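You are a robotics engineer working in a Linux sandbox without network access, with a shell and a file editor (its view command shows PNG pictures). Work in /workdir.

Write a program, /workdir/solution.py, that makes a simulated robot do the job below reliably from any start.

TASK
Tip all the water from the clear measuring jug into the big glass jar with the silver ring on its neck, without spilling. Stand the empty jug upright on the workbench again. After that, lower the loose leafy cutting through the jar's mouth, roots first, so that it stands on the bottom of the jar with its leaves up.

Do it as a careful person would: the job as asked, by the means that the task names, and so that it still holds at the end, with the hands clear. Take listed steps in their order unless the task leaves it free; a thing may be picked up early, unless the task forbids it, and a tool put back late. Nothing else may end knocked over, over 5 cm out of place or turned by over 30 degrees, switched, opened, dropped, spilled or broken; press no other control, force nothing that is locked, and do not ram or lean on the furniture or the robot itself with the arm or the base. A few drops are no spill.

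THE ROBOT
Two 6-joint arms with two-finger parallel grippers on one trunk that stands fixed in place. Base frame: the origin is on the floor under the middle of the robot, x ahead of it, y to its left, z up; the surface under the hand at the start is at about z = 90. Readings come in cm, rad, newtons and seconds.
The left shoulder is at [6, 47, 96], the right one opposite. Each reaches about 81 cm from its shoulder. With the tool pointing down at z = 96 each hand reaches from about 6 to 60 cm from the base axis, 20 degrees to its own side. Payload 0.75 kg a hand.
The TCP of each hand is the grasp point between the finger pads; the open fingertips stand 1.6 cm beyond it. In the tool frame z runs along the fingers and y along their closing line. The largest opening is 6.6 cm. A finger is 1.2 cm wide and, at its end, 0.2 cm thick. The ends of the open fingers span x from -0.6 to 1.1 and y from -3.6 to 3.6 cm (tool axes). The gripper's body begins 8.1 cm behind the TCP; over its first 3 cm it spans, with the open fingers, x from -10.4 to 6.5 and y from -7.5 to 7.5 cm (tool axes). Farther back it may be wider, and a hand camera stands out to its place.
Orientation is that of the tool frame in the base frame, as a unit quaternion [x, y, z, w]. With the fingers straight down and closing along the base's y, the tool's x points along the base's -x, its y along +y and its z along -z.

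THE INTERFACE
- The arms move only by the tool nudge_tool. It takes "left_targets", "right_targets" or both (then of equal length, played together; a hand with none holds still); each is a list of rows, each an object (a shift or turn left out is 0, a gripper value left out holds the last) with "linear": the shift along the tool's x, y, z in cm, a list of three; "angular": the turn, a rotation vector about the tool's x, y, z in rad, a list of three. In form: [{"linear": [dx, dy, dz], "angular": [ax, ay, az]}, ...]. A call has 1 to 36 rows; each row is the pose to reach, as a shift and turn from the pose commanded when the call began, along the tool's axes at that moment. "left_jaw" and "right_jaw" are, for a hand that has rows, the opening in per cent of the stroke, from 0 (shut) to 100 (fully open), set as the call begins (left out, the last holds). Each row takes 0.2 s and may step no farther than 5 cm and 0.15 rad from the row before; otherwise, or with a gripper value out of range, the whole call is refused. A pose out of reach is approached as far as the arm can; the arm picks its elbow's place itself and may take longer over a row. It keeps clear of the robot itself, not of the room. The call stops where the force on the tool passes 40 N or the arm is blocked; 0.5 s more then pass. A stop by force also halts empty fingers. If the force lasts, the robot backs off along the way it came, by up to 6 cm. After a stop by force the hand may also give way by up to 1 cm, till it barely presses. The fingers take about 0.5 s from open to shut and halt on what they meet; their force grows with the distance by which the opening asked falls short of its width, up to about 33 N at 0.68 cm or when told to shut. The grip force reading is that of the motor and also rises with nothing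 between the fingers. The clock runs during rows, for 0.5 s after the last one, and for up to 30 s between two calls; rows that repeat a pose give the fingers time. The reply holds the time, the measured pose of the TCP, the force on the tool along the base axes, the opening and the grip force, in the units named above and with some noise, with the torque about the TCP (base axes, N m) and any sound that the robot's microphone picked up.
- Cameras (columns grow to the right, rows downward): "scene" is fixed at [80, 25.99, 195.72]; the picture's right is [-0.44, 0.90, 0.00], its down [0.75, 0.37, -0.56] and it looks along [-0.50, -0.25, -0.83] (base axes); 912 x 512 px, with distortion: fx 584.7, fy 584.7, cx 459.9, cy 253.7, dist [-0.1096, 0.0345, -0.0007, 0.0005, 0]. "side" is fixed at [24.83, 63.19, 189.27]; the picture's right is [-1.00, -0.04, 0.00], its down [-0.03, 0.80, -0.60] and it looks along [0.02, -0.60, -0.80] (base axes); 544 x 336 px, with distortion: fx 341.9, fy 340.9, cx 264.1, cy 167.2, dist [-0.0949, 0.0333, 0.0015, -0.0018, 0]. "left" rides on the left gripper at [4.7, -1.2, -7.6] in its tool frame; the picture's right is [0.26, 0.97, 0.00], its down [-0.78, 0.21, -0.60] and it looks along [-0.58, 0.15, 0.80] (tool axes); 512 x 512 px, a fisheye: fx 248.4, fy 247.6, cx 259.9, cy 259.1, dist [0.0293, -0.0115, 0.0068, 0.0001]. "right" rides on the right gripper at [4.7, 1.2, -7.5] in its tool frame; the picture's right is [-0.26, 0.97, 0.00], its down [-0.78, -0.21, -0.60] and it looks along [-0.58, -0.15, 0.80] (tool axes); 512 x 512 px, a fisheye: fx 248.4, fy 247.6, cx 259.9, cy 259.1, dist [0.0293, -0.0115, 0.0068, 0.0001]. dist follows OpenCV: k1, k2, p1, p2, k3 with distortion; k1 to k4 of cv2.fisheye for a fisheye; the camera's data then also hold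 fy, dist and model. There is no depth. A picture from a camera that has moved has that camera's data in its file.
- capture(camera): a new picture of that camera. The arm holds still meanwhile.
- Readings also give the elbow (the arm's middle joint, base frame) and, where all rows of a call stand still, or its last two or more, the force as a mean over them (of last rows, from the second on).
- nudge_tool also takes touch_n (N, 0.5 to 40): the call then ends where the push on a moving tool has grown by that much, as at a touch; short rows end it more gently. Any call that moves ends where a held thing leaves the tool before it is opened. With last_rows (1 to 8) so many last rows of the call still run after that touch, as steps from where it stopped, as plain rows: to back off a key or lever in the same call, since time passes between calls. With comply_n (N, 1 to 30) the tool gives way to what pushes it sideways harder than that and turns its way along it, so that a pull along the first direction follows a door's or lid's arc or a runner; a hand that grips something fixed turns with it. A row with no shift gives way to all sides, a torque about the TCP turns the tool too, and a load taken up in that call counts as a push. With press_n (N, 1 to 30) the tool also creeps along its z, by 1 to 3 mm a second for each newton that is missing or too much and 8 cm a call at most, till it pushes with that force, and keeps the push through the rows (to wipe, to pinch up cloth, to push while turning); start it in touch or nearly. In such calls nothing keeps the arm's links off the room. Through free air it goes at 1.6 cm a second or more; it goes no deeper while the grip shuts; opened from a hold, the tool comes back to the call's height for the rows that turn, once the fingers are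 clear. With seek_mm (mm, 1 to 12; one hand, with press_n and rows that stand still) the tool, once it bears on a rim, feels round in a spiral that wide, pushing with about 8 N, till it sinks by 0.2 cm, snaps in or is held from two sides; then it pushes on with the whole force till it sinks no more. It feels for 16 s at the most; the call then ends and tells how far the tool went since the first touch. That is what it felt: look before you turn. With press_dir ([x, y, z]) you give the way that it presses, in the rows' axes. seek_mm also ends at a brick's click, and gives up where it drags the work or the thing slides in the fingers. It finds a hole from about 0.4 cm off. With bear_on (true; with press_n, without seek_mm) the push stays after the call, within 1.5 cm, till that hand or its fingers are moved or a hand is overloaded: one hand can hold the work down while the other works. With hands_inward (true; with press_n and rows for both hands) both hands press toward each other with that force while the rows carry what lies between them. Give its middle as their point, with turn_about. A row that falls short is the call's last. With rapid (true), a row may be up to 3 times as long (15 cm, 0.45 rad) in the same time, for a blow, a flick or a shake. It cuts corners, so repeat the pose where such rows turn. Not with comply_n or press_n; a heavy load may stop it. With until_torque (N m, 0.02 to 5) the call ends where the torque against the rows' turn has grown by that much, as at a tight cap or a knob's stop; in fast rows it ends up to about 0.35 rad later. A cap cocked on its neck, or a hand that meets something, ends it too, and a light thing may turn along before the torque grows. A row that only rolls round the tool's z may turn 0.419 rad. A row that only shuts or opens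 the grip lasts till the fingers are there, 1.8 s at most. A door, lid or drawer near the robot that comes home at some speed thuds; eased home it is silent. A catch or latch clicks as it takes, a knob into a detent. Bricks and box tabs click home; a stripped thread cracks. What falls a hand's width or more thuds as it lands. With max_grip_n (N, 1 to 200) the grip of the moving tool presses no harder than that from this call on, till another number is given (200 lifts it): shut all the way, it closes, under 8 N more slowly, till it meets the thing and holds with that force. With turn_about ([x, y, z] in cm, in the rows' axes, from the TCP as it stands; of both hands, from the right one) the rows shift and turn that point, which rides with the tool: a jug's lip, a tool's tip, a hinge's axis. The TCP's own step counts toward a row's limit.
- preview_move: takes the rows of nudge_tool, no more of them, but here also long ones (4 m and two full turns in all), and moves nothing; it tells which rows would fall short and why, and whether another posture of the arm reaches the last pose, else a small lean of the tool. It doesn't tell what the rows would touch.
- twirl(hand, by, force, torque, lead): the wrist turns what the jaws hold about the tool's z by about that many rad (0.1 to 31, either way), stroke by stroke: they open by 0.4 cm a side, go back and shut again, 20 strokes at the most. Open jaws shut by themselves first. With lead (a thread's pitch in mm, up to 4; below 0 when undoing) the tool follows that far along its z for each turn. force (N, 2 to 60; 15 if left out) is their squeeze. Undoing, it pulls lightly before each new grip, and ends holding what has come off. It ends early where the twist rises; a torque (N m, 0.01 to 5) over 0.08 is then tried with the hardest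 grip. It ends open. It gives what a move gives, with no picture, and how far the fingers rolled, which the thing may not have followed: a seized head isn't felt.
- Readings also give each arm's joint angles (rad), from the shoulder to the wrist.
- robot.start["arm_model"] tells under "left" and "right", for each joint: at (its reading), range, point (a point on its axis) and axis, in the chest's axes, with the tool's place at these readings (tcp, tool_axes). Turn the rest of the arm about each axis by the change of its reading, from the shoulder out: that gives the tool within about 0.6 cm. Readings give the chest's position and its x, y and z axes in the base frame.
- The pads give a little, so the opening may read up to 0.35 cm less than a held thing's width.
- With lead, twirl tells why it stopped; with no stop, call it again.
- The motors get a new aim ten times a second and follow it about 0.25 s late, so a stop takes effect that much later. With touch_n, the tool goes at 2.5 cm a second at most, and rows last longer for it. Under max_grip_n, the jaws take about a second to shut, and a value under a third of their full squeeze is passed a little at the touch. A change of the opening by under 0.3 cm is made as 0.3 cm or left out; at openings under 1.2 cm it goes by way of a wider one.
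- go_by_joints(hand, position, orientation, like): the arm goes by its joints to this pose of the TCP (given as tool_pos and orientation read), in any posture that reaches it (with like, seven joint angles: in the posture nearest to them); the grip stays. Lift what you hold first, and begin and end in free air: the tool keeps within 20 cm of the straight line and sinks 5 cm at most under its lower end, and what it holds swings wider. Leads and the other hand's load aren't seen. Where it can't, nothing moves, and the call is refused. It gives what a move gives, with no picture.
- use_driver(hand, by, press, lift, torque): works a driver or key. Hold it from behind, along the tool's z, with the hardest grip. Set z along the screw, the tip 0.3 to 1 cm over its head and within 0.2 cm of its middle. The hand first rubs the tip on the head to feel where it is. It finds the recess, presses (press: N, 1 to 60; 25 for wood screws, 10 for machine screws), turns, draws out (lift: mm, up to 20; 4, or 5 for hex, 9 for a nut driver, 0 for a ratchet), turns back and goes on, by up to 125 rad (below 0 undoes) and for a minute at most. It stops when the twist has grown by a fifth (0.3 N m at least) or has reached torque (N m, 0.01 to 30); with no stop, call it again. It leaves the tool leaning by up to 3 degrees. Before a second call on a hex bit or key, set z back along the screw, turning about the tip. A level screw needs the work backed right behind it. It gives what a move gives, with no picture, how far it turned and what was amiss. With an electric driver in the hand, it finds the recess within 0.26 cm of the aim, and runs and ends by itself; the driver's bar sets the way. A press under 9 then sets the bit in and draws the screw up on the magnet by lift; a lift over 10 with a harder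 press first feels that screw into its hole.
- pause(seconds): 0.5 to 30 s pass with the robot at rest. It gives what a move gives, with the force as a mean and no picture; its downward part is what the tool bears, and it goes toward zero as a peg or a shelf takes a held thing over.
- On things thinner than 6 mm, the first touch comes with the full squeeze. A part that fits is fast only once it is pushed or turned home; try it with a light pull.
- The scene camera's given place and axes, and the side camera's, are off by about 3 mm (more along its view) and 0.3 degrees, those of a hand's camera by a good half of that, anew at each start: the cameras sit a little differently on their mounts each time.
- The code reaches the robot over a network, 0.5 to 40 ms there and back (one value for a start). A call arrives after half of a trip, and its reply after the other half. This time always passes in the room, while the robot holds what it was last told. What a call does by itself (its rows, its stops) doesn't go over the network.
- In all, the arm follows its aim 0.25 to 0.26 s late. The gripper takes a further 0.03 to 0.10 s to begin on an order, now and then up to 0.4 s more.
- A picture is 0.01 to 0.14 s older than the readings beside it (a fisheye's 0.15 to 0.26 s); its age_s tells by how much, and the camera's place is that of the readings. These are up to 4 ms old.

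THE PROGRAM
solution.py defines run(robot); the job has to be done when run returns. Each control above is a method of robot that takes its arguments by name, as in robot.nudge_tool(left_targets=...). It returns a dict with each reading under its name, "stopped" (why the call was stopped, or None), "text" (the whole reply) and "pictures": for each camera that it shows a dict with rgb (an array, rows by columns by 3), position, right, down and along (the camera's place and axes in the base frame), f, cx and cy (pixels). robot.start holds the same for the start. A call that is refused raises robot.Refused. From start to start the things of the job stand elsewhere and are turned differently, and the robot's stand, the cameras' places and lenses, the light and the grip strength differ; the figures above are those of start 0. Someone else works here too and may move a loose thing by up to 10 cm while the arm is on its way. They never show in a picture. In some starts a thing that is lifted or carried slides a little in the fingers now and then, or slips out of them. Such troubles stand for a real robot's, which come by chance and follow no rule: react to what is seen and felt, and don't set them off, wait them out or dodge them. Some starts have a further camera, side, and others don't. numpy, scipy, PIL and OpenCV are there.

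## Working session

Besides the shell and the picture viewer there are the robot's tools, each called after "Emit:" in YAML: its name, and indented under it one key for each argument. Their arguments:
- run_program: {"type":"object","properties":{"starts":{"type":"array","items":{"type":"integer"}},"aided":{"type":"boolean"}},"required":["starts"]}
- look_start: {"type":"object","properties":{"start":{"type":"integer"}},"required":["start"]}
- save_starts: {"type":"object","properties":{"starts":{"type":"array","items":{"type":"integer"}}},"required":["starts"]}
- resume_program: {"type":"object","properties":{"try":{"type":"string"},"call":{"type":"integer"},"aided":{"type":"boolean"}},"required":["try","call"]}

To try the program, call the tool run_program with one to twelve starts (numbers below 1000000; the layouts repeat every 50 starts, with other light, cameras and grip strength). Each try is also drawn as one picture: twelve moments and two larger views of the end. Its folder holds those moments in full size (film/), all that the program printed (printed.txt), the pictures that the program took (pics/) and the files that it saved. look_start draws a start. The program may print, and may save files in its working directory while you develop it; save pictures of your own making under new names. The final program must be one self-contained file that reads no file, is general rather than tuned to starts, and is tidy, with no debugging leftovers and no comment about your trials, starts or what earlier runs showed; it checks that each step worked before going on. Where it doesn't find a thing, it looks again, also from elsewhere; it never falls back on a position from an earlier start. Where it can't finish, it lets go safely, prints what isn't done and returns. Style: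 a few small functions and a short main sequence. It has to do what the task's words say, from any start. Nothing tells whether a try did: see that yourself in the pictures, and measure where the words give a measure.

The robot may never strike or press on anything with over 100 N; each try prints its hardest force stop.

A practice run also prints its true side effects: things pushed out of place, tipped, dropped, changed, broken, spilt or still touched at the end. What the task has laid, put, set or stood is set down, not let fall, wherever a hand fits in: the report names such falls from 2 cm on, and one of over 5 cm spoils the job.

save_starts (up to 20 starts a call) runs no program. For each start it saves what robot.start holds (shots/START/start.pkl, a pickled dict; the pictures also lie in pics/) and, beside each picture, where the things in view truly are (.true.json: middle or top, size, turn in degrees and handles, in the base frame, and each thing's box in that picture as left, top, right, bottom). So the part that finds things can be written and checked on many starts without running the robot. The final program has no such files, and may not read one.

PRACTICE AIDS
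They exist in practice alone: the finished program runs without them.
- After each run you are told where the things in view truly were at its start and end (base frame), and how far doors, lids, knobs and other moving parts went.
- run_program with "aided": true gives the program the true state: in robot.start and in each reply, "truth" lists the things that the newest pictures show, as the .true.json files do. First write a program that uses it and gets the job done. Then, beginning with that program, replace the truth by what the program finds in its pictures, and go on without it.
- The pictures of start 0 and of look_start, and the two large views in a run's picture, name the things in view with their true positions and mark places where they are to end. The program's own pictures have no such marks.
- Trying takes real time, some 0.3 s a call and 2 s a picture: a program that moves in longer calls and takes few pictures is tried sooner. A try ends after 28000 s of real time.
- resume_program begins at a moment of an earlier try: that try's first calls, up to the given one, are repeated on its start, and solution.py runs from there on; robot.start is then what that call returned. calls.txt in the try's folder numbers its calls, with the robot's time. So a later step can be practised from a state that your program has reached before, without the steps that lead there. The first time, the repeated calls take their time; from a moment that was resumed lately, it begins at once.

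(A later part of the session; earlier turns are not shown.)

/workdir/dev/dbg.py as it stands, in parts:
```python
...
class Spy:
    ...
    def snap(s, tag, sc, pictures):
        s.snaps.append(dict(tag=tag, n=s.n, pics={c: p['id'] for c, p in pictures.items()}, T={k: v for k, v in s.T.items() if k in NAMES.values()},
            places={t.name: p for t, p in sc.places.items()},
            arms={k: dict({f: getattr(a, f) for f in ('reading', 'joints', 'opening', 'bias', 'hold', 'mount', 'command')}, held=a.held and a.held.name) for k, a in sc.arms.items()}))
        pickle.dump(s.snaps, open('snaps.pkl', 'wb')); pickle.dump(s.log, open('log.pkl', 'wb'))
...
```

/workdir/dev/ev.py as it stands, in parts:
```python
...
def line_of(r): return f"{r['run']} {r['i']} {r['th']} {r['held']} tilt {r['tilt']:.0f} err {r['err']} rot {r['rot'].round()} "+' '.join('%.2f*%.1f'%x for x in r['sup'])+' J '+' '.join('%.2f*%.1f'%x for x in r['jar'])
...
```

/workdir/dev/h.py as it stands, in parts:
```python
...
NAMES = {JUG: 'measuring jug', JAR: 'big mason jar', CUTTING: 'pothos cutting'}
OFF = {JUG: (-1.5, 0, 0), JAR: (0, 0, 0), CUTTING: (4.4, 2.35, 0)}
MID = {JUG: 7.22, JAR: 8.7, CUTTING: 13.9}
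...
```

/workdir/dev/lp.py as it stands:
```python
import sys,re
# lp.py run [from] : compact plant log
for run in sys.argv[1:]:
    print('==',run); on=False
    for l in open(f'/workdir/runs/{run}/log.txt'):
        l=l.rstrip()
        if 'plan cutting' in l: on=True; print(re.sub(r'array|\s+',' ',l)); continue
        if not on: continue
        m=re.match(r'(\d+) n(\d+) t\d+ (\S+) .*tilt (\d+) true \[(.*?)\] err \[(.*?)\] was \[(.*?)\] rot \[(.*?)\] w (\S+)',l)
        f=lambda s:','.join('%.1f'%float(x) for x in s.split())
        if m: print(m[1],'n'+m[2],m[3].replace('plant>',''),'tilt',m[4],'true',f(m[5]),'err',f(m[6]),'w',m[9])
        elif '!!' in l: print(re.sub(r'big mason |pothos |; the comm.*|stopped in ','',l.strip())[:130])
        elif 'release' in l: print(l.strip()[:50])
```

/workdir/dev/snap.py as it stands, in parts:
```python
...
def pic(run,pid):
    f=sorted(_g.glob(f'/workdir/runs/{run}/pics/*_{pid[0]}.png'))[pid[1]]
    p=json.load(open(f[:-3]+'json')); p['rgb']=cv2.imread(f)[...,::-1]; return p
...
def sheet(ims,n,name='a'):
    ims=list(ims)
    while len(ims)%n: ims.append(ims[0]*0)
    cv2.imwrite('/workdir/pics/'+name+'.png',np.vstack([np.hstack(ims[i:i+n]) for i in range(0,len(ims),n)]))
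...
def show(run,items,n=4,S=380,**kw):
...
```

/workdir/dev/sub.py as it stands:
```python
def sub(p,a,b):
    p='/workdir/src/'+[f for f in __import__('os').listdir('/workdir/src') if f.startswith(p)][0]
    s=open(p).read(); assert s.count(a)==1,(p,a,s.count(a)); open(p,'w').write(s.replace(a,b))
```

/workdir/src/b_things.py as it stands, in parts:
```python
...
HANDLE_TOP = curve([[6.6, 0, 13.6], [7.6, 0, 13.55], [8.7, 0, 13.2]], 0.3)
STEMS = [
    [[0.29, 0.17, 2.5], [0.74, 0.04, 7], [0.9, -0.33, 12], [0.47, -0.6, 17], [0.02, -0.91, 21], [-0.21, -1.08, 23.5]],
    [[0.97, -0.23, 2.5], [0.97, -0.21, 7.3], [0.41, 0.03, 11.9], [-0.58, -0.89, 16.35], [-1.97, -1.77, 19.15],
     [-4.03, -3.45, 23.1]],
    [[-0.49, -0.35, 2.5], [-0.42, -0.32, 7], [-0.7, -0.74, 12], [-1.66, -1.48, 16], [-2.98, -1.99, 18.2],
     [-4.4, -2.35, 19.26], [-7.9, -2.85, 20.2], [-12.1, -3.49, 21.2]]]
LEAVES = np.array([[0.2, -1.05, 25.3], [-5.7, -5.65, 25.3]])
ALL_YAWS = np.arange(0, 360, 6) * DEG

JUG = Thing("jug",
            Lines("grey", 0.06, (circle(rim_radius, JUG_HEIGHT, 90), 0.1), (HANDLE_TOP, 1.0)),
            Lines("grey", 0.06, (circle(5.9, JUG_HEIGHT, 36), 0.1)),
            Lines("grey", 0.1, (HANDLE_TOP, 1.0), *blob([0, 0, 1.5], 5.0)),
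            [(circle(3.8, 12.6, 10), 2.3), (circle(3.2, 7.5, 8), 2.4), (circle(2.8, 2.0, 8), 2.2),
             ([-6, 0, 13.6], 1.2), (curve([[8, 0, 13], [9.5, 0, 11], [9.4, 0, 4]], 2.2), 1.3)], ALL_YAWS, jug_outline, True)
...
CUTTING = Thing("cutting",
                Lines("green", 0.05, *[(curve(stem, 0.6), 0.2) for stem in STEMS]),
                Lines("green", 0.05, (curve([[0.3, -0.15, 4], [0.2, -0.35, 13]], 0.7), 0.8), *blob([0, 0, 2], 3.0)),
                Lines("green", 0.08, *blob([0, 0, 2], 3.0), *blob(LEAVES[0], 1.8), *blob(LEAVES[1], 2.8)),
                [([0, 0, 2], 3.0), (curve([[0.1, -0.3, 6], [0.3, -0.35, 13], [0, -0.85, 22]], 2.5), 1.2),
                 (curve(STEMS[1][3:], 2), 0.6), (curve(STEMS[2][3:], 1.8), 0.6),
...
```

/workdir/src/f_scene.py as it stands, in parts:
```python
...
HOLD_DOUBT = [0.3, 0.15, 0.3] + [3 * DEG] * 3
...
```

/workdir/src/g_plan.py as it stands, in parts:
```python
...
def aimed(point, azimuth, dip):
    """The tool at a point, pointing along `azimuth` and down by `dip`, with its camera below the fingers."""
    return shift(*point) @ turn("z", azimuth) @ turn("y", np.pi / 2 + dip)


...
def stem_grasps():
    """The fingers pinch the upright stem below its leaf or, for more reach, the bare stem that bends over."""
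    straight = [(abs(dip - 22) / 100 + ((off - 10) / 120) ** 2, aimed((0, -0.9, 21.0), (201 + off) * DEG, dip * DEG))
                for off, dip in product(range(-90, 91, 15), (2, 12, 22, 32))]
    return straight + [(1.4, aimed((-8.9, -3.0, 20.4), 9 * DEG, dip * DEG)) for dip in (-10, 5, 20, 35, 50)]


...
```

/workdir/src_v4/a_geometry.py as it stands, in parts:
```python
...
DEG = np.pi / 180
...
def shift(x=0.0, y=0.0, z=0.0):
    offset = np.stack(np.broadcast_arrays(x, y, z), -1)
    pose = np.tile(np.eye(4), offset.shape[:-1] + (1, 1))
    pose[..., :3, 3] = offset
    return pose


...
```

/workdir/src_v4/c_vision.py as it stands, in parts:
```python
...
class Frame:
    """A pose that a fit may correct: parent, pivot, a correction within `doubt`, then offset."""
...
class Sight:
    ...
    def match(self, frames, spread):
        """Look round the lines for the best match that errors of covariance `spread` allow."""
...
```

```bash
cd /workdir; cat dev/ev.py; echo ------; cat dev/ev2.py; echo -----; cat dev/snap.py; echo ----; cat dev/lib.py; echo ---; cat dev/p9.py; echo ---; cat dev/fake.py
```

```text
# offline evaluation: replays looks; held things carry estimates on from look to look
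exec(open('/workdir/dev/snap.py').read())
from multiprocessing import Pool
def thing_of(s):
    t=s['tag']
    if 'survey' in t: return None
    for a in s['arms'].values():
        if a['held']: return BY[a['held']]
    return CUTTING if t.startswith('plant') else JUG if t.startswith('pour') else None
def one(run):
    out=[]; prev=None
    for s in snaps(run):
        th=thing_of(s)
        if th is None: prev=None; continue
        sc,P=restore(s); arm=sc.holder(th)
        if prev and (arm or not prev.holder(th)) and th in prev.places and (arm or norm(prev.places[th][:3,3]-sc.places[th][:3,3])<2):
            for k,a in sc.arms.items(): a.bias=prev.arms[k].bias
            sc.places=dict(prev.places)
            if arm and prev.holder(th): arm.hold=prev.holder(th).hold
        before=sc.where(th); t=time.time(); L=Look(sc,P,[JAR,th]).keep(); t=time.time()-t; prev=sc
        est=L.frames[th].pose(); jar=L.frames[JAR].pose()[:3,3]; tj=tpose(s['T'],JAR)[:3,3]
        own=arm.side if arm else min(sc.arms,key=lambda k:norm(sc.arms[k].reading[:3,3]-est[:3,3]-[0,0,12]))
        tr=tpose(s['T'],th,(before if th is JUG else est) if arm else None); pt=(LIP if th is JUG and arm else np.zeros(3))[None]
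        rel=place(tr,pt)[0]-tj; err=place(est,pt)[0]-jar-rel
        oth='left' if own=='right' else 'right'
        out.append(dict(run=run,i=s['i'],th=th.name,held=bool(arm),near=norm(rel[:2])<11,err=err,rot=vec(inv(tr)@est)[3:],tilt=lean(tr)/DEG,t=t,sup=[(L.sights[th,c].support,L.sights[th,c].shown) for c in (own,oth,'scene')],jar=[(L.sights[JAR,c].support,L.sights[JAR,c].shown) for c in (own,oth,'scene')]))
    return out
def report(R,worst=6):
    for th in ('jug','cutting'):
        for held,near in ((False,None),(True,False),(True,True)):
            X=[r for r in R if r['th']==th and r['held']==held and near in (None,r['near'])]
            if not X: continue
            e=np.array([r['err'] for r in X]); S=np.array([r['sup'] for r in X])
            print(th,'held' if held else 'standing','near' if near else '',len(X),'xy',np.percentile(norm(e[:,:2],axis=1),[50,90,100]),'z',np.percentile(e[:,2],[0,50,100]),'sup',*[np.percentile(S[S[:,k,1]>.2,k,0],[0,10,50]) for k in range(3)],'t %.1f'%np.mean([r['t'] for r in X]))
    for r in sorted([r for r in R if r['held'] and r['near']],key=lambda r:-norm(r['err'][:2]))[:worst]: print(line_of(r))
def line_of(r): return f"{r['run']} {r['i']} {r['th']} {r['held']} tilt {r['tilt']:.0f} err {r['err']} rot {r['rot'].round()} "+' '.join('%.2f*%.1f'%x for x in r['sup'])+' J '+' '.join('%.2f*%.1f'%x for x in r['jar'])
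if __name__=='__main__':
    runs=sorted(f.split('/')[-2] for a in sys.argv[1:] for f in _g.glob(f'/workdir/runs/{a}*/snaps.pkl'))
    with Pool(2) as p: R=sum(p.map(one,runs,1),[])
    pickle.dump(R,open('/workdir/dev/ev.pkl','wb')); report(R)
------
exec(open('/workdir/dev/snap.py').read())
# held snaps: doubts and the slid search
from multiprocessing import Pool
def one(run):
    out=[]
    for s in snaps(run):
        sc,P=restore(s)
        for a in sc.arms.values():
            th=a.held
            if not th or NAMES[th] not in s['T']: continue
            L=Look(sc,P,[JAR,th]); tr=tpose(s['T'],th,sc.where(th)); tj=tpose(s['T'],JAR)[:3,3]; pt=(LIP if th is JUG else np.zeros(3))[None]
            err=lambda L:norm(place(L.frames[th].pose(),pt)[0]-L.frames[JAR].pose()[:3,3]-place(tr,pt)[0]+tj)
            if L.doubts(th) or err(L)>1:
                G=[Look(sc,P,[JAR,th],g) for g in shift(z=-np.arange(0,7,2))@sc.where(th)]
                out.append(f"{run[4:]} {s['i']} {s['tag']} {th.name} d{int(L.doubts(th))} "+' '.join(f'{x.support:.2f}*{x.shown:.1f}' for (t,c),x in L.sights.items() if t is th)+' | '+' '.join(f'{len(l.cameras(th))}c ev{l.evidence(th):.1f} e{err(l):.1f};' for l in [L]+G))
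            else: out.append(None)
    return out
runs=sorted(f.split('/')[-2] for a in sys.argv[1:] for f in _g.glob(f'/workdir/runs/{a}*/snaps.pkl'))
with Pool(2) as p: R=sum(p.map(one,runs,1),[])
print(len(R)); print('\n'.join(r for r in R if r))
-----
import os; os.environ['OMP_NUM_THREADS']=os.environ['OPENBLAS_NUM_THREADS']='1'
import cv2; cv2.setNumThreads(1)
import glob as _g, pickle, json, sys
for _f in sorted(_g.glob('/workdir/src/[a-z]_*.py')): exec(compile(open(_f).read(),_f,'exec'))
_h=open('/workdir/dev/h.py').read(); exec(_h[:_h.index('def stack')])
BY={t.name:t for t in NAMES}
def snaps(run):
    S=pickle.load(open(f'/workdir/runs/{run}/snaps.pkl','rb'))
    for i,s in enumerate(S): s['run']=run; s['i']=i
    return S
def pic(run,pid):
    f=sorted(_g.glob(f'/workdir/runs/{run}/pics/*_{pid[0]}.png'))[pid[1]]
    p=json.load(open(f[:-3]+'json')); p['rgb']=cv2.imread(f)[...,::-1]; return p
def restore(s):
    sc=Scene.__new__(Scene); sc.arms={}; sc.places={BY[k]:v for k,v in s['places'].items()}
    for k,d in s['arms'].items():
        a=Arm.__new__(Arm); a.__dict__.update(d); a.side=k; a.held=BY.get(d['held']); sc.arms[k]=a
    P={c:pic(s['run'],i) for c,i in s['pics'].items()}; sc.eye=np.array(P['scene']['position']) if 'scene' in P else None
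    return sc,P
def draw(sights,rgb,S=400,pad=12,gain=1.3,box=None,full=False):
    U=np.vstack([s.view.pixels(place(s.local(),s.lines.points)) for s in sights]); U=np.clip(U,0,sights[0].view.size)
    lo,hi=U.min(0),U.max(0); c=(lo+hi)/2; h=(hi-lo).max()/2+pad
    if full: c=sights[0].view.size/2; h=256
    k=S/(2*h); M=np.array([[k,0,-(c[0]-h)*k],[0,k,-(c[1]-h)*k]])
    o=np.clip(cv2.warpAffine(np.ascontiguousarray(rgb[...,::-1]),M,(S,S),flags=cv2.INTER_CUBIC)*float(gain),0,255).astype(np.uint8)
    for s in sights:
        P=place(s.local(),s.lines.points); w=np.zeros(len(P))
        if s.marks: w[s.marks[0]]=s.marks[3]*(1+s.view.trace(s.lines,s.local())[2][s.marks[0]]/4)
        for p,v,ww in zip((s.view.pixels(P)-(c-h))*k,s.view.sees(P),w):
            cv2.circle(o,(int(round(p[0]*16)),int(round(p[1]*16))),14,((0,255,0) if ww>.6 else (0,0,255)) if v else (255,0,0),-1,cv2.LINE_AA,4)
    if box: a,b=(np.reshape(box,(2,2))-(c-h))*k; cv2.rectangle(o,tuple(int(x) for x in a),tuple(int(x) for x in b),(255,0,255),1)
    return o
def label(o,t): cv2.putText(o,t,(3,14),0,.45,(0,255,255),1,cv2.LINE_AA); return o
def sheet(ims,n,name='a'):
    ims=list(ims)
    while len(ims)%n: ims.append(ims[0]*0)
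    cv2.imwrite('/workdir/pics/'+name+'.png',np.vstack([np.hstack(ims[i:i+n]) for i in range(0,len(ims),n)]))
def relook(s,th,truth=False):
    sc,P=restore(s)
    for t in NAMES:
        if t not in sc.places or (truth and not sc.holder(t)): sc.places[t]=tpose(s['T'],t)
    return Look(sc,P,[JAR,th] if th is not JAR else [JAR]),P
def show(run,items,n=4,S=380,**kw):
    SS=snaps(run); ims=[]
    for i,th,cams in items:
        L,P=relook(SS[i],th)
        for c in cams:
            c={'s':'scene','l':'left','r':'right'}[c]; X=[L.sights[th,c]]+([L.sights[JAR,c]] if L.sights[JAR,c].shown>.5 and th is not JAR else [])
            ims.append(label(draw(X,P[c]['rgb'],S,box=SS[i]['box'][c].get(NAMES[th]),**kw),f"{i} {c} "+' '.join(f'{x.support:.2f}' for x in X)))
    sheet(ims,n); return ims
----
import glob as _g
for _f in sorted(_g.glob('/workdir/src/[a-z]_*.py')): exec(compile(open(_f).read(),_f,'exec'))
import pickle, json, time, sys
def truth(s):
    T={}
    for f in _g.glob(f'/workdir/shots/{s}/pics/*.true.json'):
        for t in json.load(open(f))['things']: T[t['name']]=t
    return T
def start(s): return pickle.load(open(f'/workdir/shots/{s}/start.pkl','rb'))
NAMES={JUG:'measuring jug',JAR:'big mason jar',CUTTING:'pothos cutting'}
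OFF={JUG:(-1.5,0,0),JAR:(0,0,0),CUTTING:(4.5,2,0)}
def tpose(T,th):
    t=T[NAMES[th]]; return standing(t['centre'][0],t['centre'][1],0 if th is JAR else t['yaw']*DEG)@shift(*OFF[th])
def sheet(ims,n,name='a'):
    ims=list(ims)
    while len(ims)%n: ims.append(ims[0]*0)
    cv2.imwrite('/workdir/pics/'+name+'.png',np.vstack([np.hstack(ims[i:i+n]) for i in range(0,len(ims),n)]))
def zoom(view,rgb,P,S=400,pad=14,gain=1.3,dots=True):
    uv=view.pixels(place(inv(view.pose),P)); lo,hi=uv.min(0),uv.max(0); c=(lo+hi)/2; h=(hi-lo).max()/2+pad; k=S/(2*h)
    M=np.array([[k,0,-(c[0]-h)*k],[0,k,-(c[1]-h)*k]])
    o=np.clip(cv2.warpAffine(np.ascontiguousarray(rgb[...,::-1]),M,(S,S),flags=cv2.INTER_CUBIC)*float(gain),0,255).astype(np.uint8)
    if dots:
        for p,v in zip((uv-(c-h))*k,view.sees(place(inv(view.pose),P))): cv2.circle(o,(int(round(p[0]*16)),int(round(p[1]*16))),16,(0,0,255) if v else (255,0,0),-1,cv2.LINE_AA,4)
    return o
np.set_printoptions(precision=2,suppress=True,linewidth=170)
---
exec(open('/workdir/dev/fake.py').read())
def parked(sc):
    for a in sc.arms.values():
        a.joints=SURVEYS[0]*JOINT_SIGN[a.side]; a.reading=links(a.side,a.joints)[2]
    return sc
def desc(sc,job,p):
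    if not p.score: return 'NONE'
    return f'{p.score:.2f} {p.arm.side[0]} {"B" if p.grasp[0,3]<-5 else ""}dip {-np.arcsin(p.grasp[2,2])/DEG:.0f} e {ease_of(p.joints).min():.1f} fold {p.joints[:,2].min():.2f} j5 {p.joints[:,4].min():.1f} cl {Room(sc,p.arm.side,job.thing).clearance(p.joints,3).min():.1f}'
if __name__=='__main__':
  for s in range(30):
    sc=parked(scene_of(s)); print(s,' | '.join(desc(sc,job,job_plan(sc,job)) for job in (POUR,PLANT)))
---
exec(open('/workdir/dev/lib.py').read())
class Fake:
    def __init__(s,st): s.start=start(st)
def scene_of(s):
    sc=Scene(Fake(s)); T=truth(s)
    for t in (JUG,JAR,CUTTING): sc.places[t]=tpose(T,t)
    return sc
```

```bash
cd /workdir; cp -r src src_v5
python - <<'E'
import sys; sys.path.insert(0,'dev')
from sub import sub
s=open('src/b_things.py').read()
a=s.index('STEMS = ['); b=s.index('ALL_YAWS')
s=s[:a]+'''STEMS = [
    [[0.09, 0.67, 2.5], [0.54, 0.54, 7], [0.7, 0.17, 12], [0.27, -0.1, 17], [-0.18, -0.41, 21], [-0.41, -0.58, 23.5]],
    [[0.77, 0.27, 2.5], [0.77, 0.29, 7.3], [0.21, 0.53, 11.9], [-0.78, -0.39, 16.35], [-2.17, -1.27, 19.15],
     [-4.23, -2.95, 23.1]],
    [[-0.69, 0.15, 2.5], [-0.62, 0.18, 7], [-0.9, -0.24, 12], [-1.86, -0.98, 16], [-3.18, -1.49, 18.2],
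     [-4.6, -1.85, 19.26], [-8.1, -2.35, 20.2], [-12.3, -2.99, 21.2]]]
LEAVES = np.array([[0.0, -0.55, 25.3], [-5.9, -5.15, 25.3]])
'''+s[b:]
open('src/b_things.py','w').write(s)
sub('b','[[0.3, -0.15, 4], [0.2, -0.35, 13]]','[[0.1, 0.35, 4], [0, 0.15, 13]]')
sub('b','[[0.1, -0.3, 6], [0.3, -0.35, 13], [0, -0.85, 22]]','[[-0.1, 0.2, 6], [0.1, 0.15, 13], [-0.2, -0.35, 22]]')
sub('g','aimed((0, -0.9, 21.0)','aimed((-0.2, -0.4, 21.0)')
sub('g','aimed((-8.9, -3.0, 20.4)','aimed((-9.1, -2.5, 20.4)')
E
sed -i 's/CUTTING: (4.4, 2.35, 0)/CUTTING: (4.6, 1.85, 0)/' dev/h.py; sed -i 's/CUTTING:(4.5,2,0)/CUTTING:(4.6,1.85,0)/' dev/lib.py
python - <<'E'
s=open('/workdir/dev/snap.py').read()
s=s.replace("""    P={c:pic(s['run'],i)""","""    n=int(s['run'][:3]); fix=shift(.1,-.15) if n<16 else shift(.2,-.5) if n<19 else np.eye(4)
    if CUTTING in sc.places: sc.places[CUTTING]=sc.places[CUTTING]@fix
    for a in sc.arms.values():
        if a.held is CUTTING: a.hold=a.hold@fix
    P={c:pic(s['run'],i)""")
open('/workdir/dev/snap.py','w').write(s)
s=open('/workdir/dev/ev.py').read()
s=s.replace("if th is None: prev=None; continue","if th is None or th.name not in os.environ.get('TH','jug cutting') or NAMES[th] not in s['T']: prev=None; continue")
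s=s.replace("'z',np.percentile(e[:,2],[0,50,100])","'z',np.percentile(e[:,2],[0,5,50,95,100])")
open('/workdir/dev/ev.py','w').write(s)
E
time TH=cutting python dev/ev.py 015 016
```

```text
cutting standing  138 xy [ 0.21  0.45 17.6 ] z [-0.92 -0.47 -0.01  0.38  0.47] sup [0.56 0.76 0.99] [0.36 0.63 0.77] [0.55 0.72 0.9 ] t 1.0
cutting held  78 xy [ 0.28  0.8  12.34] z [-6.71 -0.56 -0.13  0.6   1.85] sup [0.12 0.83 0.99] [0.04 0.58 0.85] [0.5  0.8  0.89] t 0.9
cutting held near 220 xy [0.19 0.38 1.69] z [-1.24 -0.32 -0.14  0.03  2.57] sup [0.43 0.93 1.  ] [0.54 0.7  0.95] [0.55 0.78 0.94] t 1.1
015_start14 26 cutting True tilt 15 err [-1.09 -1.29 -0.87] rot [-0.  0. -1.] 1.00*0.7 0.95*0.9 0.96*0.9 J 0.55*1.0 0.86*0.9 0.95*1.0
015_start14 27 cutting True tilt 15 err [-0.98 -1.33 -0.98] rot [ 0. -0. -1.] 1.00*0.6 0.96*0.9 0.94*0.9 J 0.56*1.0 0.96*0.9 0.95*1.0
016_start7 30 cutting True tilt 12 err [-1.29 -0.44 -1.24] rot [0. 2. 2.] 1.00*0.7 1.00*0.9 0.98*1.0 J 0.71*0.8 0.58*1.0 0.99*1.0
016_start14 70 cutting True tilt 10 err [-1.09  0.75 -0.33] rot [0. 0. 0.] 1.00*0.6 0.95*0.9 0.95*0.9 J 0.63*1.0 0.97*1.0 0.85*1.0
016_start14 35 cutting True tilt 10 err [-1.16  0.33 -0.82] rot [-1. -1. -0.] 1.00*0.6 0.98*0.9 0.95*0.9 J 0.83*1.0 0.98*1.0 0.89*1.0
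016_start7 28 cutting True tilt 2 err [0.36 0.85 0.05] rot [ 2. -1.  2.] 0.98*0.7 1.00*0.9 0.94*1.0 J 0.00*0.2 0.96*1.0 1.00*1.0
real	4m11.146s
user	7m35.083s
sys	0m8.880s
```

```bash
cd /workdir; cp dev/ev.pkl dev/ev_old.pkl; python - <<'E'
import sys; sys.path.insert(0,'dev')
from sub import sub
sub('b','''    A `stout` thing keeps shut fingers apart and is felt when it is set down.
    """

    def __init__(self, name, lines, core, patches, balls, yaws, outline=None, stout=False):
        self.name, self.lines, self.core, self.patches, self.yaws = name, lines, core, patches, yaws
        self.outline, self.stout = outline or (lambda eye: lines), stout
''','''    `play` is how far it may shift and turn in the fingers, by its own axes.
    A `stout` thing keeps shut fingers apart and is felt when it is set down.
    """

    def __init__(self, name, lines, core, patches, balls, yaws, outline=None, play=None, stout=False):
        self.name, self.lines, self.core, self.patches, self.yaws = name, lines, core, patches, yaws
        self.outline, self.play, self.stout = outline or (lambda eye: lines), np.array(play), stout
''')
sub('b','''1.3)], ALL_YAWS, jug_outline, True)''','''1.3)],
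            ALL_YAWS, jug_outline, play=[0.2, 0.3, 0.3] + [3 * DEG] * 3, stout=True)''')
sub('b','''(LEAVES[1], 2.9)], ALL_YAWS)''','''(LEAVES[1], 2.9)],
                ALL_YAWS, play=[0.25, 0.25, 0.9, 3 * DEG, 3 * DEG, 6 * DEG])''')
sub('f','''HOLD_DOUBT = [0.3, 0.15, 0.3] + [3 * DEG] * 3
SLID_DOUBT = [0.9, 0.3, 0.9, 4 * DEG, 8 * DEG, 4 * DEG]
''','')
sub('f','''                self.frames[thing] = Frame(np.eye(4), SLID_DOUBT if guessed else HOLD_DOUBT, self.hands[arm.side],
                                           inv(arm.pose) @ pose)
''','''                hold = inv(arm.pose) @ pose
                pivot = shift(*-hold[:3, 3]) @ hold
                self.frames[thing] = Frame(pivot, thing.play * (2.5 if guessed else 1), self.hands[arm.side], inv(pivot) @ hold)
''')
E
TH=cutting python dev/ev.py 015 016
cat > dev/evz.py <<'E'
exec(open('/workdir/dev/ev.py').read().split("if __name__")[0])
R=pickle.load(open('/workdir/dev/'+sys.argv[1],'rb'))
for r in R:
    if r['held'] and abs(r['err'][2])>.6 and r['tilt']<9: print(line_of(r))
E
python dev/evz.py ev_old.pkl; echo; python dev/evz.py ev.pkl
```

```text
cutting standing  138 xy [ 0.21  0.45 17.6 ] z [-0.92 -0.47 -0.01  0.38  0.47] sup [0.56 0.76 0.99] [0.36 0.63 0.77] [0.55 0.72 0.9 ] t 1.0
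cutting held  78 xy [ 0.24  0.78 12.29] z [-6.49 -0.6  -0.14  0.49  2.1 ] sup [0.55 0.88 0.99] [0.06 0.56 0.85] [0.5  0.81 0.89] t 1.0
cutting held near 220 xy [0.18 0.37 2.55] z [-1.18 -0.33 -0.14  0.05  2.52] sup [0.65 0.95 1.  ] [-0.02  0.7   0.95] [0.54 0.77 0.94] t 1.1
015_start4 28 cutting True tilt 2 err [ 2.54 -0.12  0.63] rot [10.  0. -5.] 1.00*0.4 0.66*1.0 0.86*0.8 J 0.24*0.5 0.98*1.0 0.97*1.0
015_start14 26 cutting True tilt 15 err [-1.07 -1.34 -0.91] rot [-0.  0. -1.] 1.00*0.7 0.99*0.9 0.96*0.9 J 0.57*1.0 0.87*0.9 0.96*1.0
015_start14 27 cutting True tilt 15 err [-1.03 -1.32 -0.97] rot [-0.  0. -1.] 1.00*0.6 0.96*0.9 0.95*0.9 J 0.56*1.0 0.89*0.9 0.95*1.0
016_start7 30 cutting True tilt 12 err [-1.31 -0.46 -1.18] rot [0. 2. 2.] 1.00*0.7 0.98*0.9 0.95*1.0 J 0.66*0.8 0.58*1.0 0.84*1.0
016_start14 35 cutting True tilt 10 err [-1.16  0.3  -0.87] rot [-1. -1. -0.] 1.00*0.6 0.98*0.9 0.95*0.9 J 0.81*1.0 0.98*1.0 0.88*1.0
016_start14 60 cutting True tilt 9 err [-0.58 -0.35 -0.59] rot [-0.  1. -1.] 1.00*0.8 0.75*0.9 1.00*0.9 J 0.00*0.2 1.00*1.0 0.93*1.0
016_start18 30 cutting True tilt 1 err [ 0.26 -0.39  2.57] rot [ -4.   2. -14.] 0.98*0.4 0.95*0.8 0.93*0.8 J 0.00*0.0 0.98*0.9 0.93*1.0
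016_start19 23 cutting True tilt 3 err [ 0.23 -1.05  1.67] rot [-2. -2. 16.] 0.83*0.3 0.72*1.0 0.90*0.7 J 0.00*0.0 0.65*0.4 1.00*1.0
016_start19 24 cutting True tilt 3 err [ 0.4  -0.49  1.85] rot [-2. -2. 16.] 0.65*0.3 0.00*0.1 0.87*0.7 J 0.00*0.0 0.00*0.0 1.00*1.0
016_start19 41 cutting True tilt 1 err [0.12 0.36 1.01] rot [1. 0. 3.] 0.89*0.3 0.98*1.0 0.88*0.7 J 0.00*0.0 0.55*1.0 0.95*1.0
016_start20 23 cutting True tilt 2 err [-0.32  0.25  0.81] rot [-1. -2. 13.] 0.12*0.4 0.71*1.0 0.83*0.9 J 0.53*0.8 0.99*0.9 1.00*1.0
016_start20 24 cutting True tilt 2 err [0.04 0.99 0.93] rot [-0. -0.  2.] 0.55*0.4 0.94*1.0 0.94*0.9 J 0.50*0.8 0.98*1.0 1.00*1.0
016_start20 32 cutting True tilt 2 err [  3.29 -11.89  -1.74] rot [ 0.  2. -1.] 0.96*0.3 0.99*0.9 0.75*0.9 J 0.26*0.8 0.12*1.0 0.23*1.0
016_start20 50 cutting True tilt 7 err [-5.23 -7.27 -0.73] rot [ 0. -0.  0.] 0.99*0.4 0.98*1.0 0.88*0.8 J 0.39*0.5 -0.06*1.0 0.36*1.0
016_start20 51 cutting True tilt 3 err [-5.53 -7.33 -0.81] rot [-1. -1.  0.] 0.99*0.4 0.93*0.9 0.80*0.9 J 0.10*0.8 0.16*1.0 0.31*1.0

015_start4 28 cutting True tilt 2 err [ 2.54 -0.12  0.63] rot [10.  0. -5.] 1.00*0.4 0.66*1.0 0.86*0.8 J 0.24*0.5 0.98*1.0 0.97*1.0
016_start17 24 cutting True tilt 2 err [ 0.21 -0.61 -0.61] rot [ 0. -0. -0.] 0.89*0.4 0.93*0.7 0.85*0.7 J 0.00*0.0 0.97*1.0 1.00*1.0
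016_start18 30 cutting True tilt 1 err [ 0.25 -0.36  2.52] rot [ -4.   2. -15.] 0.99*0.4 0.97*0.8 0.94*0.8 J 0.00*0.0 0.98*0.9 0.94*1.0
016_start20 23 cutting True tilt 2 err [-0.15  0.4   2.1 ] rot [-1. -1.  8.] 0.55*0.4 0.52*0.9 0.93*0.9 J 0.42*0.8 1.00*0.9 1.00*1.0
016_start20 24 cutting True tilt 2 err [-0.    0.98  0.96] rot [-0. -0.  3.] 0.67*0.4 0.93*1.0 0.82*0.9 J 0.48*0.8 0.98*1.0 1.00*1.0
016_start20 32 cutting True tilt 2 err [  3.29 -11.85  -1.79] rot [ 0.  2. -1.] 1.00*0.3 0.99*0.9 0.76*0.9 J 0.25*0.8 0.09*1.0 0.21*1.0
016_start20 50 cutting True tilt 7 err [-6.68 -6.35 -0.6 ] rot [-0.  0.  1.] 0.99*0.4 0.98*1.0 0.87*0.8 J 0.17*0.6 0.17*1.0 0.38*1.0
016_start20 51 cutting True tilt 3 err [-6.84 -6.71 -0.82] rot [-1. -1.  1.] 0.99*0.4 0.91*0.9 0.79*0.9 J 0.04*0.8 0.15*1.0 0.25*1.0
```

```bash
cd /workdir; cat > dev/v14.py <<'E'
exec(open('/workdir/dev/snap.py').read())
a=show('015_start4',[(28,CUTTING,'slr')],S=400); b=show('016_start20',[(23,CUTTING,'slr')],S=400); sheet(a+b,3)
E
python dev/v14.py; python - <<'E'
exec(open('/workdir/dev/ev.py').read().split("if __name__")[0])
R=pickle.load(open('/workdir/dev/ev.pkl','rb'))
for r in R:
    if r['run']=='015_start4' and r['held']: print(line_of(r))
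E
```

```text
015_start4 21 cutting True tilt 4 err [-0.22  0.07  0.  ] rot [ 1. -1. -1.] 0.99*0.4 0.49*0.9 0.87*0.7 J 0.00*0.0 0.98*1.0 1.00*1.0
015_start4 22 cutting True tilt 4 err [-0.05  0.1  -0.07] rot [ 0. -0. -1.] 0.99*0.4 0.86*0.7 0.85*0.7 J 0.00*0.0 0.97*1.0 1.00*1.0
015_start4 23 cutting True tilt 3 err [-0.04  0.19 -0.2 ] rot [-0.  0.  0.] 1.00*0.4 0.92*0.9 0.89*1.0 J 0.55*0.2 0.97*1.0 1.00*1.0
015_start4 24 cutting True tilt 3 err [-0.19 -0.15 -0.22] rot [-1. -1.  0.] 1.00*0.4 1.00*0.6 0.98*0.8 J 0.00*0.0 0.94*1.0 0.97*1.0
015_start4 25 cutting True tilt 1 err [-0.23 -0.15 -0.14] rot [-1. -0. -0.] 1.00*0.4 0.98*0.7 0.99*0.8 J 0.00*0.0 0.93*1.0 0.94*1.0
015_start4 26 cutting True tilt 0 err [-0.17 -0.13 -0.06] rot [-0. -0.  1.] 1.00*0.4 0.98*0.9 0.97*0.8 J 0.00*0.0 0.98*1.0 1.00*1.0
015_start4 27 cutting True tilt 0 err [ 0.02 -0.16 -0.03] rot [ 0. -0. -0.] 1.00*0.4 0.75*1.0 0.81*0.8 J 0.00*0.2 0.94*1.0 0.99*1.0
015_start4 28 cutting True tilt 2 err [ 2.54 -0.12  0.63] rot [10.  0. -5.] 1.00*0.4 0.66*1.0 0.86*0.8 J 0.24*0.5 0.98*1.0 0.97*1.0
```

View /workdir/pics/a.png

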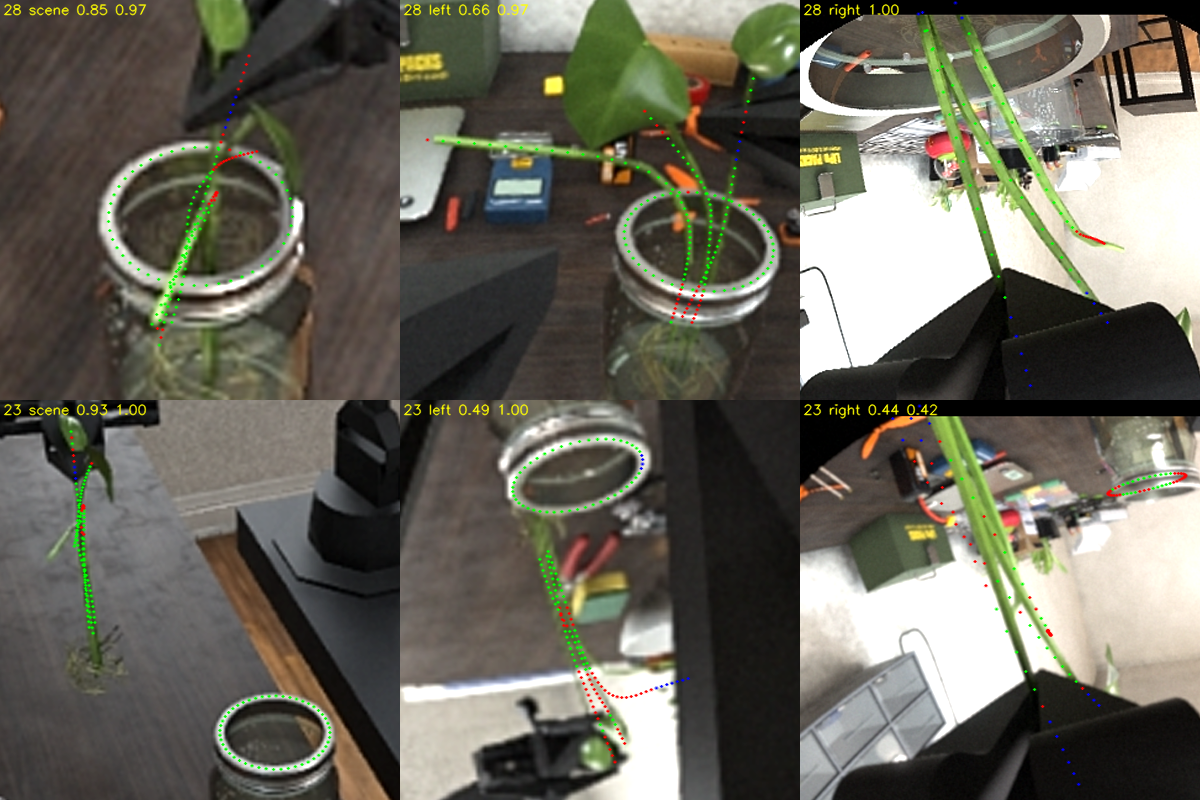

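```bash
cd /workdir; cp dev/ev.pkl dev/ev_cut.pkl; TH=jug python dev/ev.py 016; python - <<'E'
exec(open('/workdir/dev/ev.py').read().split("if __name__")[0])
for f in 'ev.pkl','ev_cut.pkl':
    R=[r for r in pickle.load(open('/workdir/dev/'+f,'rb')) if r['held']]
    S=np.array([r['sup'] for r in R])
    print(f,len(R),[[int(((S[:,k,1]>.25)&(S[:,k,0]<t)).sum()) for t in (.55,.6,.7,.8)] for k in range(3)], np.percentile(S[:,0,1],[0,10,50]))
E
```

```text
jug standing  52 xy [0.25 0.37 0.97] z [-0.21 -0.17 -0.01  0.1   0.38] sup [0.45 0.68 0.82] [0.06 0.17 0.6 ] [0.74 0.78 0.87] t 1.4
jug held  48 xy [0.36 1.09 1.62] z [-0.98 -0.82 -0.22  0.57  1.44] sup [0.5  0.59 0.77] [0.26 0.45 0.7 ] [0.7  0.74 0.82] t 1.3
jug held near 96 xy [0.24 0.76 2.01] z [-1.28 -0.73 -0.05  0.36  1.52] sup [0.5  0.61 0.79] [0.29 0.48 0.63] [0.44 0.53 0.73] t 1.3
016_start14 13 jug True tilt 66 err [-1.02  1.73 -1.22] rot [ -4.  -9. -10.] 0.88*0.2 0.43*0.8 0.80*0.4 J 0.00*0.0 0.98*1.0 0.88*0.4
016_start14 10 jug True tilt 32 err [-1.15  0.74 -0.84] rot [-2. -9. -8.] 0.89*0.2 0.59*0.8 0.47*0.4 J 0.00*0.0 1.00*1.0 1.00*1.0
016_start14 9 jug True tilt 22 err [-1.03  0.73 -0.46] rot [ 1. -6. -9.] 0.93*0.2 0.65*1.0 0.53*0.4 J 0.00*0.0 1.00*1.0 1.00*1.0
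016_start14 12 jug True tilt 56 err [-0.49  1.16 -1.23] rot [ 3. -7. -7.] 0.75*0.2 0.72*0.7 0.45*0.5 J 0.00*0.0 0.98*1.0 0.00*0.2
016_start0 17 jug True tilt 58 err [-0.26  1.16 -0.69] rot [-0. -6. -3.] 0.84*0.2 0.71*0.6 0.44*0.8 J 0.00*0.0 1.00*1.0 1.00*1.0
016_start14 8 jug True tilt 11 err [-1.12  0.32  0.13] rot [  4.  -2. -11.] 0.77*0.2 0.68*1.0 0.72*0.6 J 0.00*0.0 1.00*1.0 1.00*1.0
ev.pkl 144 [[5, 10, 19, 30], [38, 53, 98, 133], [15, 23, 37, 86]] [0.17 0.19 0.23]
ev_cut.pkl 298 [[1, 1, 7, 10], [11, 13, 37, 84], [3, 7, 14, 42]] [0.3  0.32 0.42]
```

```bash
cd /workdir; grep -E "^(6|7|8|9|10|11|12|13|14|15) n" runs/016_start14/log.txt | cut -c1-260; grep "plan jug" runs/016_start14/log.txt; python - <<'E'
import re,glob,numpy as np
E=[]
for f in glob.glob('/workdir/runs/016*/log.txt'):
    for l in open(f):
        m=re.match(r'\d+ n\d+ t\d+ pour .*true \[(.*?)\] err \[(.*?)\]',l)
        if m: E.append([float(x) for x in m[2].split()])
E=np.array(E); print(len(E),np.percentile(np.hypot(E[:,0],E[:,1]),[50,90,100]),np.percentile(E[:,2],[0,5,50,95,100]))
E
cat > dev/v14.py <<'E'
exec(open('/workdir/dev/snap.py').read())
a=show('016_start14',[(10,JUG,'slr')],S=400); b=show('016_start14',[(13,JUG,'slr')],S=400); sheet(a+b,3)
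E
python dev/v14.py
```

```text
6 n47 t84 pour>fetch jar/s:1.00*1.0 jar/r:1.00*1.0 jug/s:0.92*0.6 jug/l:0.75*0.2 jug/r:0.67*1.0 ev 1.9 | tilt 4 true [-5.85 22.49 18.85] err [ 0.11 -0.07 -0.34] was [-0.1  -0.23  0.08] rot [ 0. -0.  0.] w 0.96 b [ 0.9  0.2 -0.2 -4.7  2.2 -7.8]
7 n52 t89 pour>fetch jar/s:1.00*1.0 jar/r:1.00*1.0 jug/s:0.85*0.6 jug/l:0.98*0.2 jug/r:0.74*1.0 ev 1.9 | tilt 5 true [ 0.42 15.51 20.87] err [ 0.07  0.16 -0.24] was [ 0.21 -0.06 -0.15] rot [ 0. -0. -1.] w 0.96 b [ 1.   0.4 -0.2 -4.2  2.3 -7.6]
8 n57 t94 pour>fetch jar/s:1.00*1.0 jar/r:1.00*1.0 jug/s:0.77*0.6 jug/l:0.93*0.2 jug/r:0.69*1.0 ev 1.4 | tilt 11 true [ 4.28  7.8  20.28] err [-0.95  0.53  0.02] was [ 1.11 -0.4   0.42] rot [  3.  -0. -11.] w 0.96 b [ 0.5  0.1  0.   0.5  1.3 -1.4]
9 n64 t102 pour jar/s:1.00*1.0 jar/r:1.00*1.0 jug/s:0.58*0.4 jug/l:0.89*0.2 jug/r:0.53*1.0 ev 1.2 | tilt 22 true [ 4.87  5.65 21.15] err [-1.5   0.55 -0.04] was [-1.56  0.05  0.18] rot [  1.  -1. -12.] w 0.96 b [0.5 0.6 0.4 2.3 0.9 0. ]
10 n71 t109 pour jar/s:1.00*1.0 jar/r:1.00*1.0 jug/s:0.64*0.4 jug/l:0.82*0.2 jug/r:0.57*0.9 ev 1.0 | tilt 32 true [ 3.4   2.97 21.42] err [-1.33  0.55 -0.35] was [-1.23  0.48  0.05] rot [  1.  -1. -13.] w 0.96 b [ 0.6  0.5  0.6  3.2  2.1 -0.5]
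11 n78 t116 pour jar/s:1.00*0.4 jar/r:1.00*1.0 jug/s:0.69*0.5 jug/l:0.91*0.2 jug/r:0.49*0.8 ev 1.0 | tilt 45 true [ 2.26  1.1  21.38] err [-1.25  0.64 -0.5 ] was [-1.13  0.6   0.06] rot [  0.  -1. -15.] w 0.96 b [0.6 0.1 1.  4.9 1.6 1.7]
12 n85 t124 pour jar/s:0.00*0.2 jar/r:0.99*1.0 jug/s:0.63*0.6 jug/l:0.88*0.2 jug/r:0.52*0.8 ev 0.9 | tilt 56 true [ 1.68  0.22 21.14] err [-1.98  0.78 -0.3 ] was [-1.42  0.31 -0.47] rot [ -1.  -2. -17.] w 0.94 b [0.6 0.3 1.3 4.3 2.1 2.5]
13 n92 t137 pour jar/s:0.91*0.4 jar/r:0.98*1.0 jug/s:0.62*0.4 jug/l:0.84*0.2 jug/r:0.68*0.8 ev 1.2 | tilt 67 true [ 1.82  0.1  20.34] err [-0.07  0.22 -0.52] was [-1.73  0.96 -0.38] rot [ 1. -2. -3.] w 0.94 b [ 1.5  0.2  0.8 -1.1  4.4 -3.9]
14 n99 t149 pour jar/s:0.88*0.8 jar/r:0.92*1.0 jug/s:0.93*0.4 jug/l:0.84*0.2 jug/r:0.79*0.9 ev 1.5 | tilt 80 true [ 0.48  0.33 19.79] err [-0.11  0.04 -0.06] was [-0.17  0.86  0.04] rot [-1.  0. -0.] w 0.94 b [ 1.3 -0.3  0.8  0.1  3.3 -5.1]
15 n108 t163 pour jar/s:0.96*1.0 jar/r:0.91*1.0 jug/s:0.76*0.6 jug/l:0.86*0.2 jug/r:0.65*0.9 ev 1.3 | tilt 101 true [ 0.37  0.68 19.4 ] err [-0.    0.22 -0.  ] was [0.07 0.34 0.39] rot [-0. -1. -0.] w 0.9 b [ 1.2 -0.8  1.   1.3  2.2 -1.4]
  plan jug 0.15 ('left', array([9.5 , 0.6 , 8.82]), 50, 68)
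  plan jug 0.99 ('left', array([9.23, 0.74, 8.68]), 48, 60)
89 [0.23086793 0.58315739 2.12809774] [-0.58  -0.488 -0.06   0.398  1.42 ]
```

View /workdir/pics/a.png

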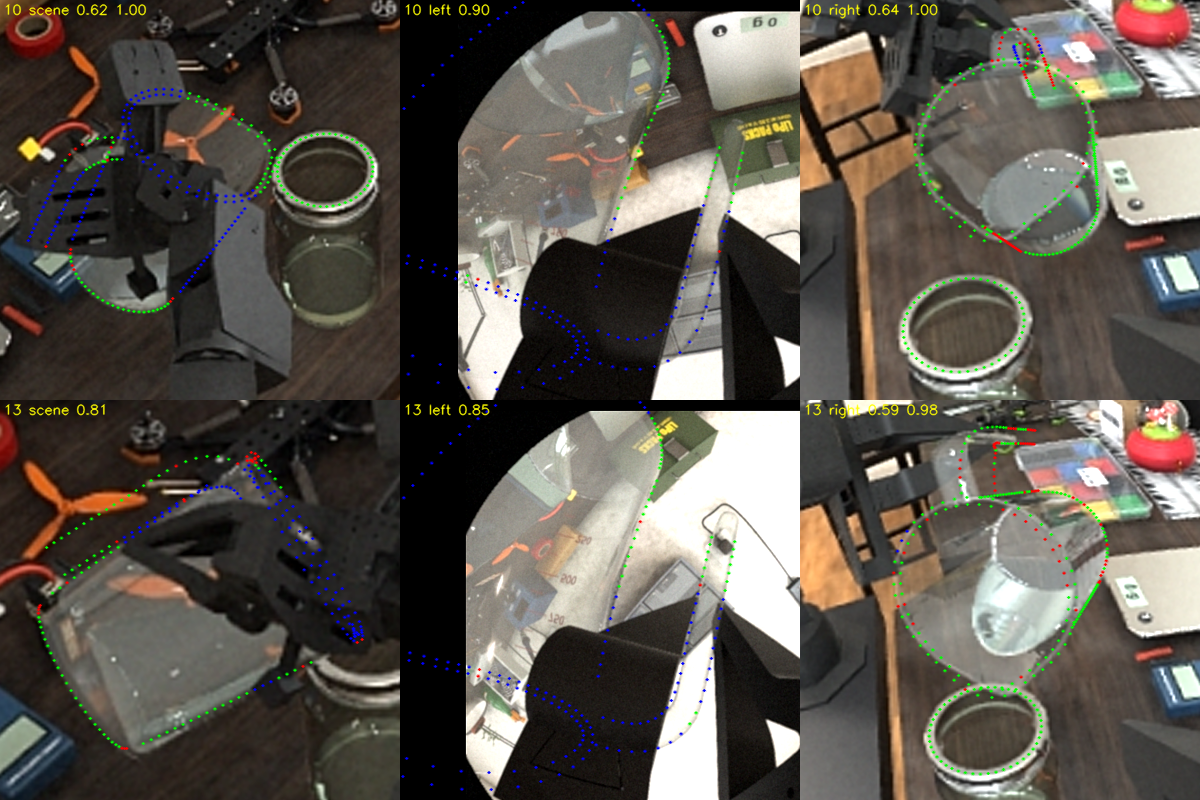

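```bash
cd /workdir; grep -H "left the tool" runs/01[2-6]*/log.txt | cut -c1-260; python dev/lp.py 016_start10 | cut -c1-170 | head -40; tail -5 runs/016_start10/printed.txt
```

```text
runs/012_start3/log.txt:  !! call 81 nudge_tool stand_jug>set_down ['stopped in row 6 (left hand): the held thing left the tool; the commanded pose is now the measured one']
runs/015_start10/log.txt:  !! call 99 nudge_tool pour ['heard: thud', 'stopped in row 8 (left hand): the held thing left the tool; the commanded pose is now the measured one']
runs/015_start14/log.txt:  !! call 284 nudge_tool plant ['heard: thud', 'stopped in row 5 (right hand): the held thing left the tool; the commanded pose is now the measured one']
runs/016_start0/log.txt:  !! call 202 nudge_tool plant>fetch ['stopped in row 6 (right hand): the held thing left the tool; the commanded pose is now the measured one']
runs/016_start10/log.txt:  !! call 189 nudge_tool plant>fetch ['stopped in row 10 (right hand): the held thing left the tool; the commanded pose is now the measured one']
runs/016_start14/log.txt:  !! call 523 nudge_tool let_go ['heard: thud', 'stopped in row 11 (right hand): the held thing left the tool; the commanded pose is now the measured one']
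runs/016_start7/log.txt:  !! call 282 nudge_tool plant>fetch ['stopped in row 10 (right hand): the held thing left the tool; the commanded pose is now the measured one']
== 016_start10
 plan cutting 0.08 ('right',  ([ 0. , -0.9, 21. ]), 2, -177)
23 n177 fetch tilt 1 true -3.7,-34.5,5.4 err 0.0,-0.1,-0.1 w 0.21
23 n177 fetch tilt 1 true -3.6,-34.6,5.4 err -0.1,-0.3,-0.1 w 0.21
 plan cutting 0.32 ('right',  ([-0.29, -1.01, 21.02]), 3, -173)
24 n183 fetch tilt 1 true -3.4,-34.1,5.7 err 0.3,0.7,0.1 w 0.21
24 n183 fetch tilt 1 true -3.4,-34.1,5.7 err 0.4,0.7,0.1 w 0.21
25 n188 fetch tilt 2 true -1.1,-17.3,5.7 err -0.1,0.7,0.3 w 0.0
!! call 189 nudge_tool plant>fetch ['row 10 (right hand): the held thing left the tool
release cutting est z 17.03 true 16.29999999999999
!! moved 190 cutting [43.6, -4.5, 120.4] 165.0 -> [43.4, -3.2, 120.3] 164.0 tilt 4
!! moved 191 cutting [43.4, -3.2, 120.3] 164.0 -> [42.3, -2.9, 119.2] 164.0 tilt 4
!! moved 192 cutting [42.3, -2.9, 119.2] 164.0 -> [39.9, -4.4, 120.8] 164.0 tilt 3
!! moved 193 cutting [39.9, -4.4, 120.8] 164.0 -> [36.4, -5.1, 121.0] 165.0 tilt 4
  File "solution.py", line 284, in at
    return cv2.remap(self.maps[channel], where, None, cv2.INTER_LINEAR, borderMode=cv2.BORDER_REPLICATE)
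           ~~~~~~~~~^^^^^^^^^^^^^^^^^^^^^^^^^^^^^^^^^^^^^^^^^^^^^^^^^^^^^^^^^^^^^^^^^^^^^^^^^^^^^^^^^^^^
cv2.error: OpenCV(4.12.0) /io/opencv/modules/imgproc/src/imgwarp.cpp:1703: error: (-215:Assertion failed) !_map1.empty() in function 'remap'
```

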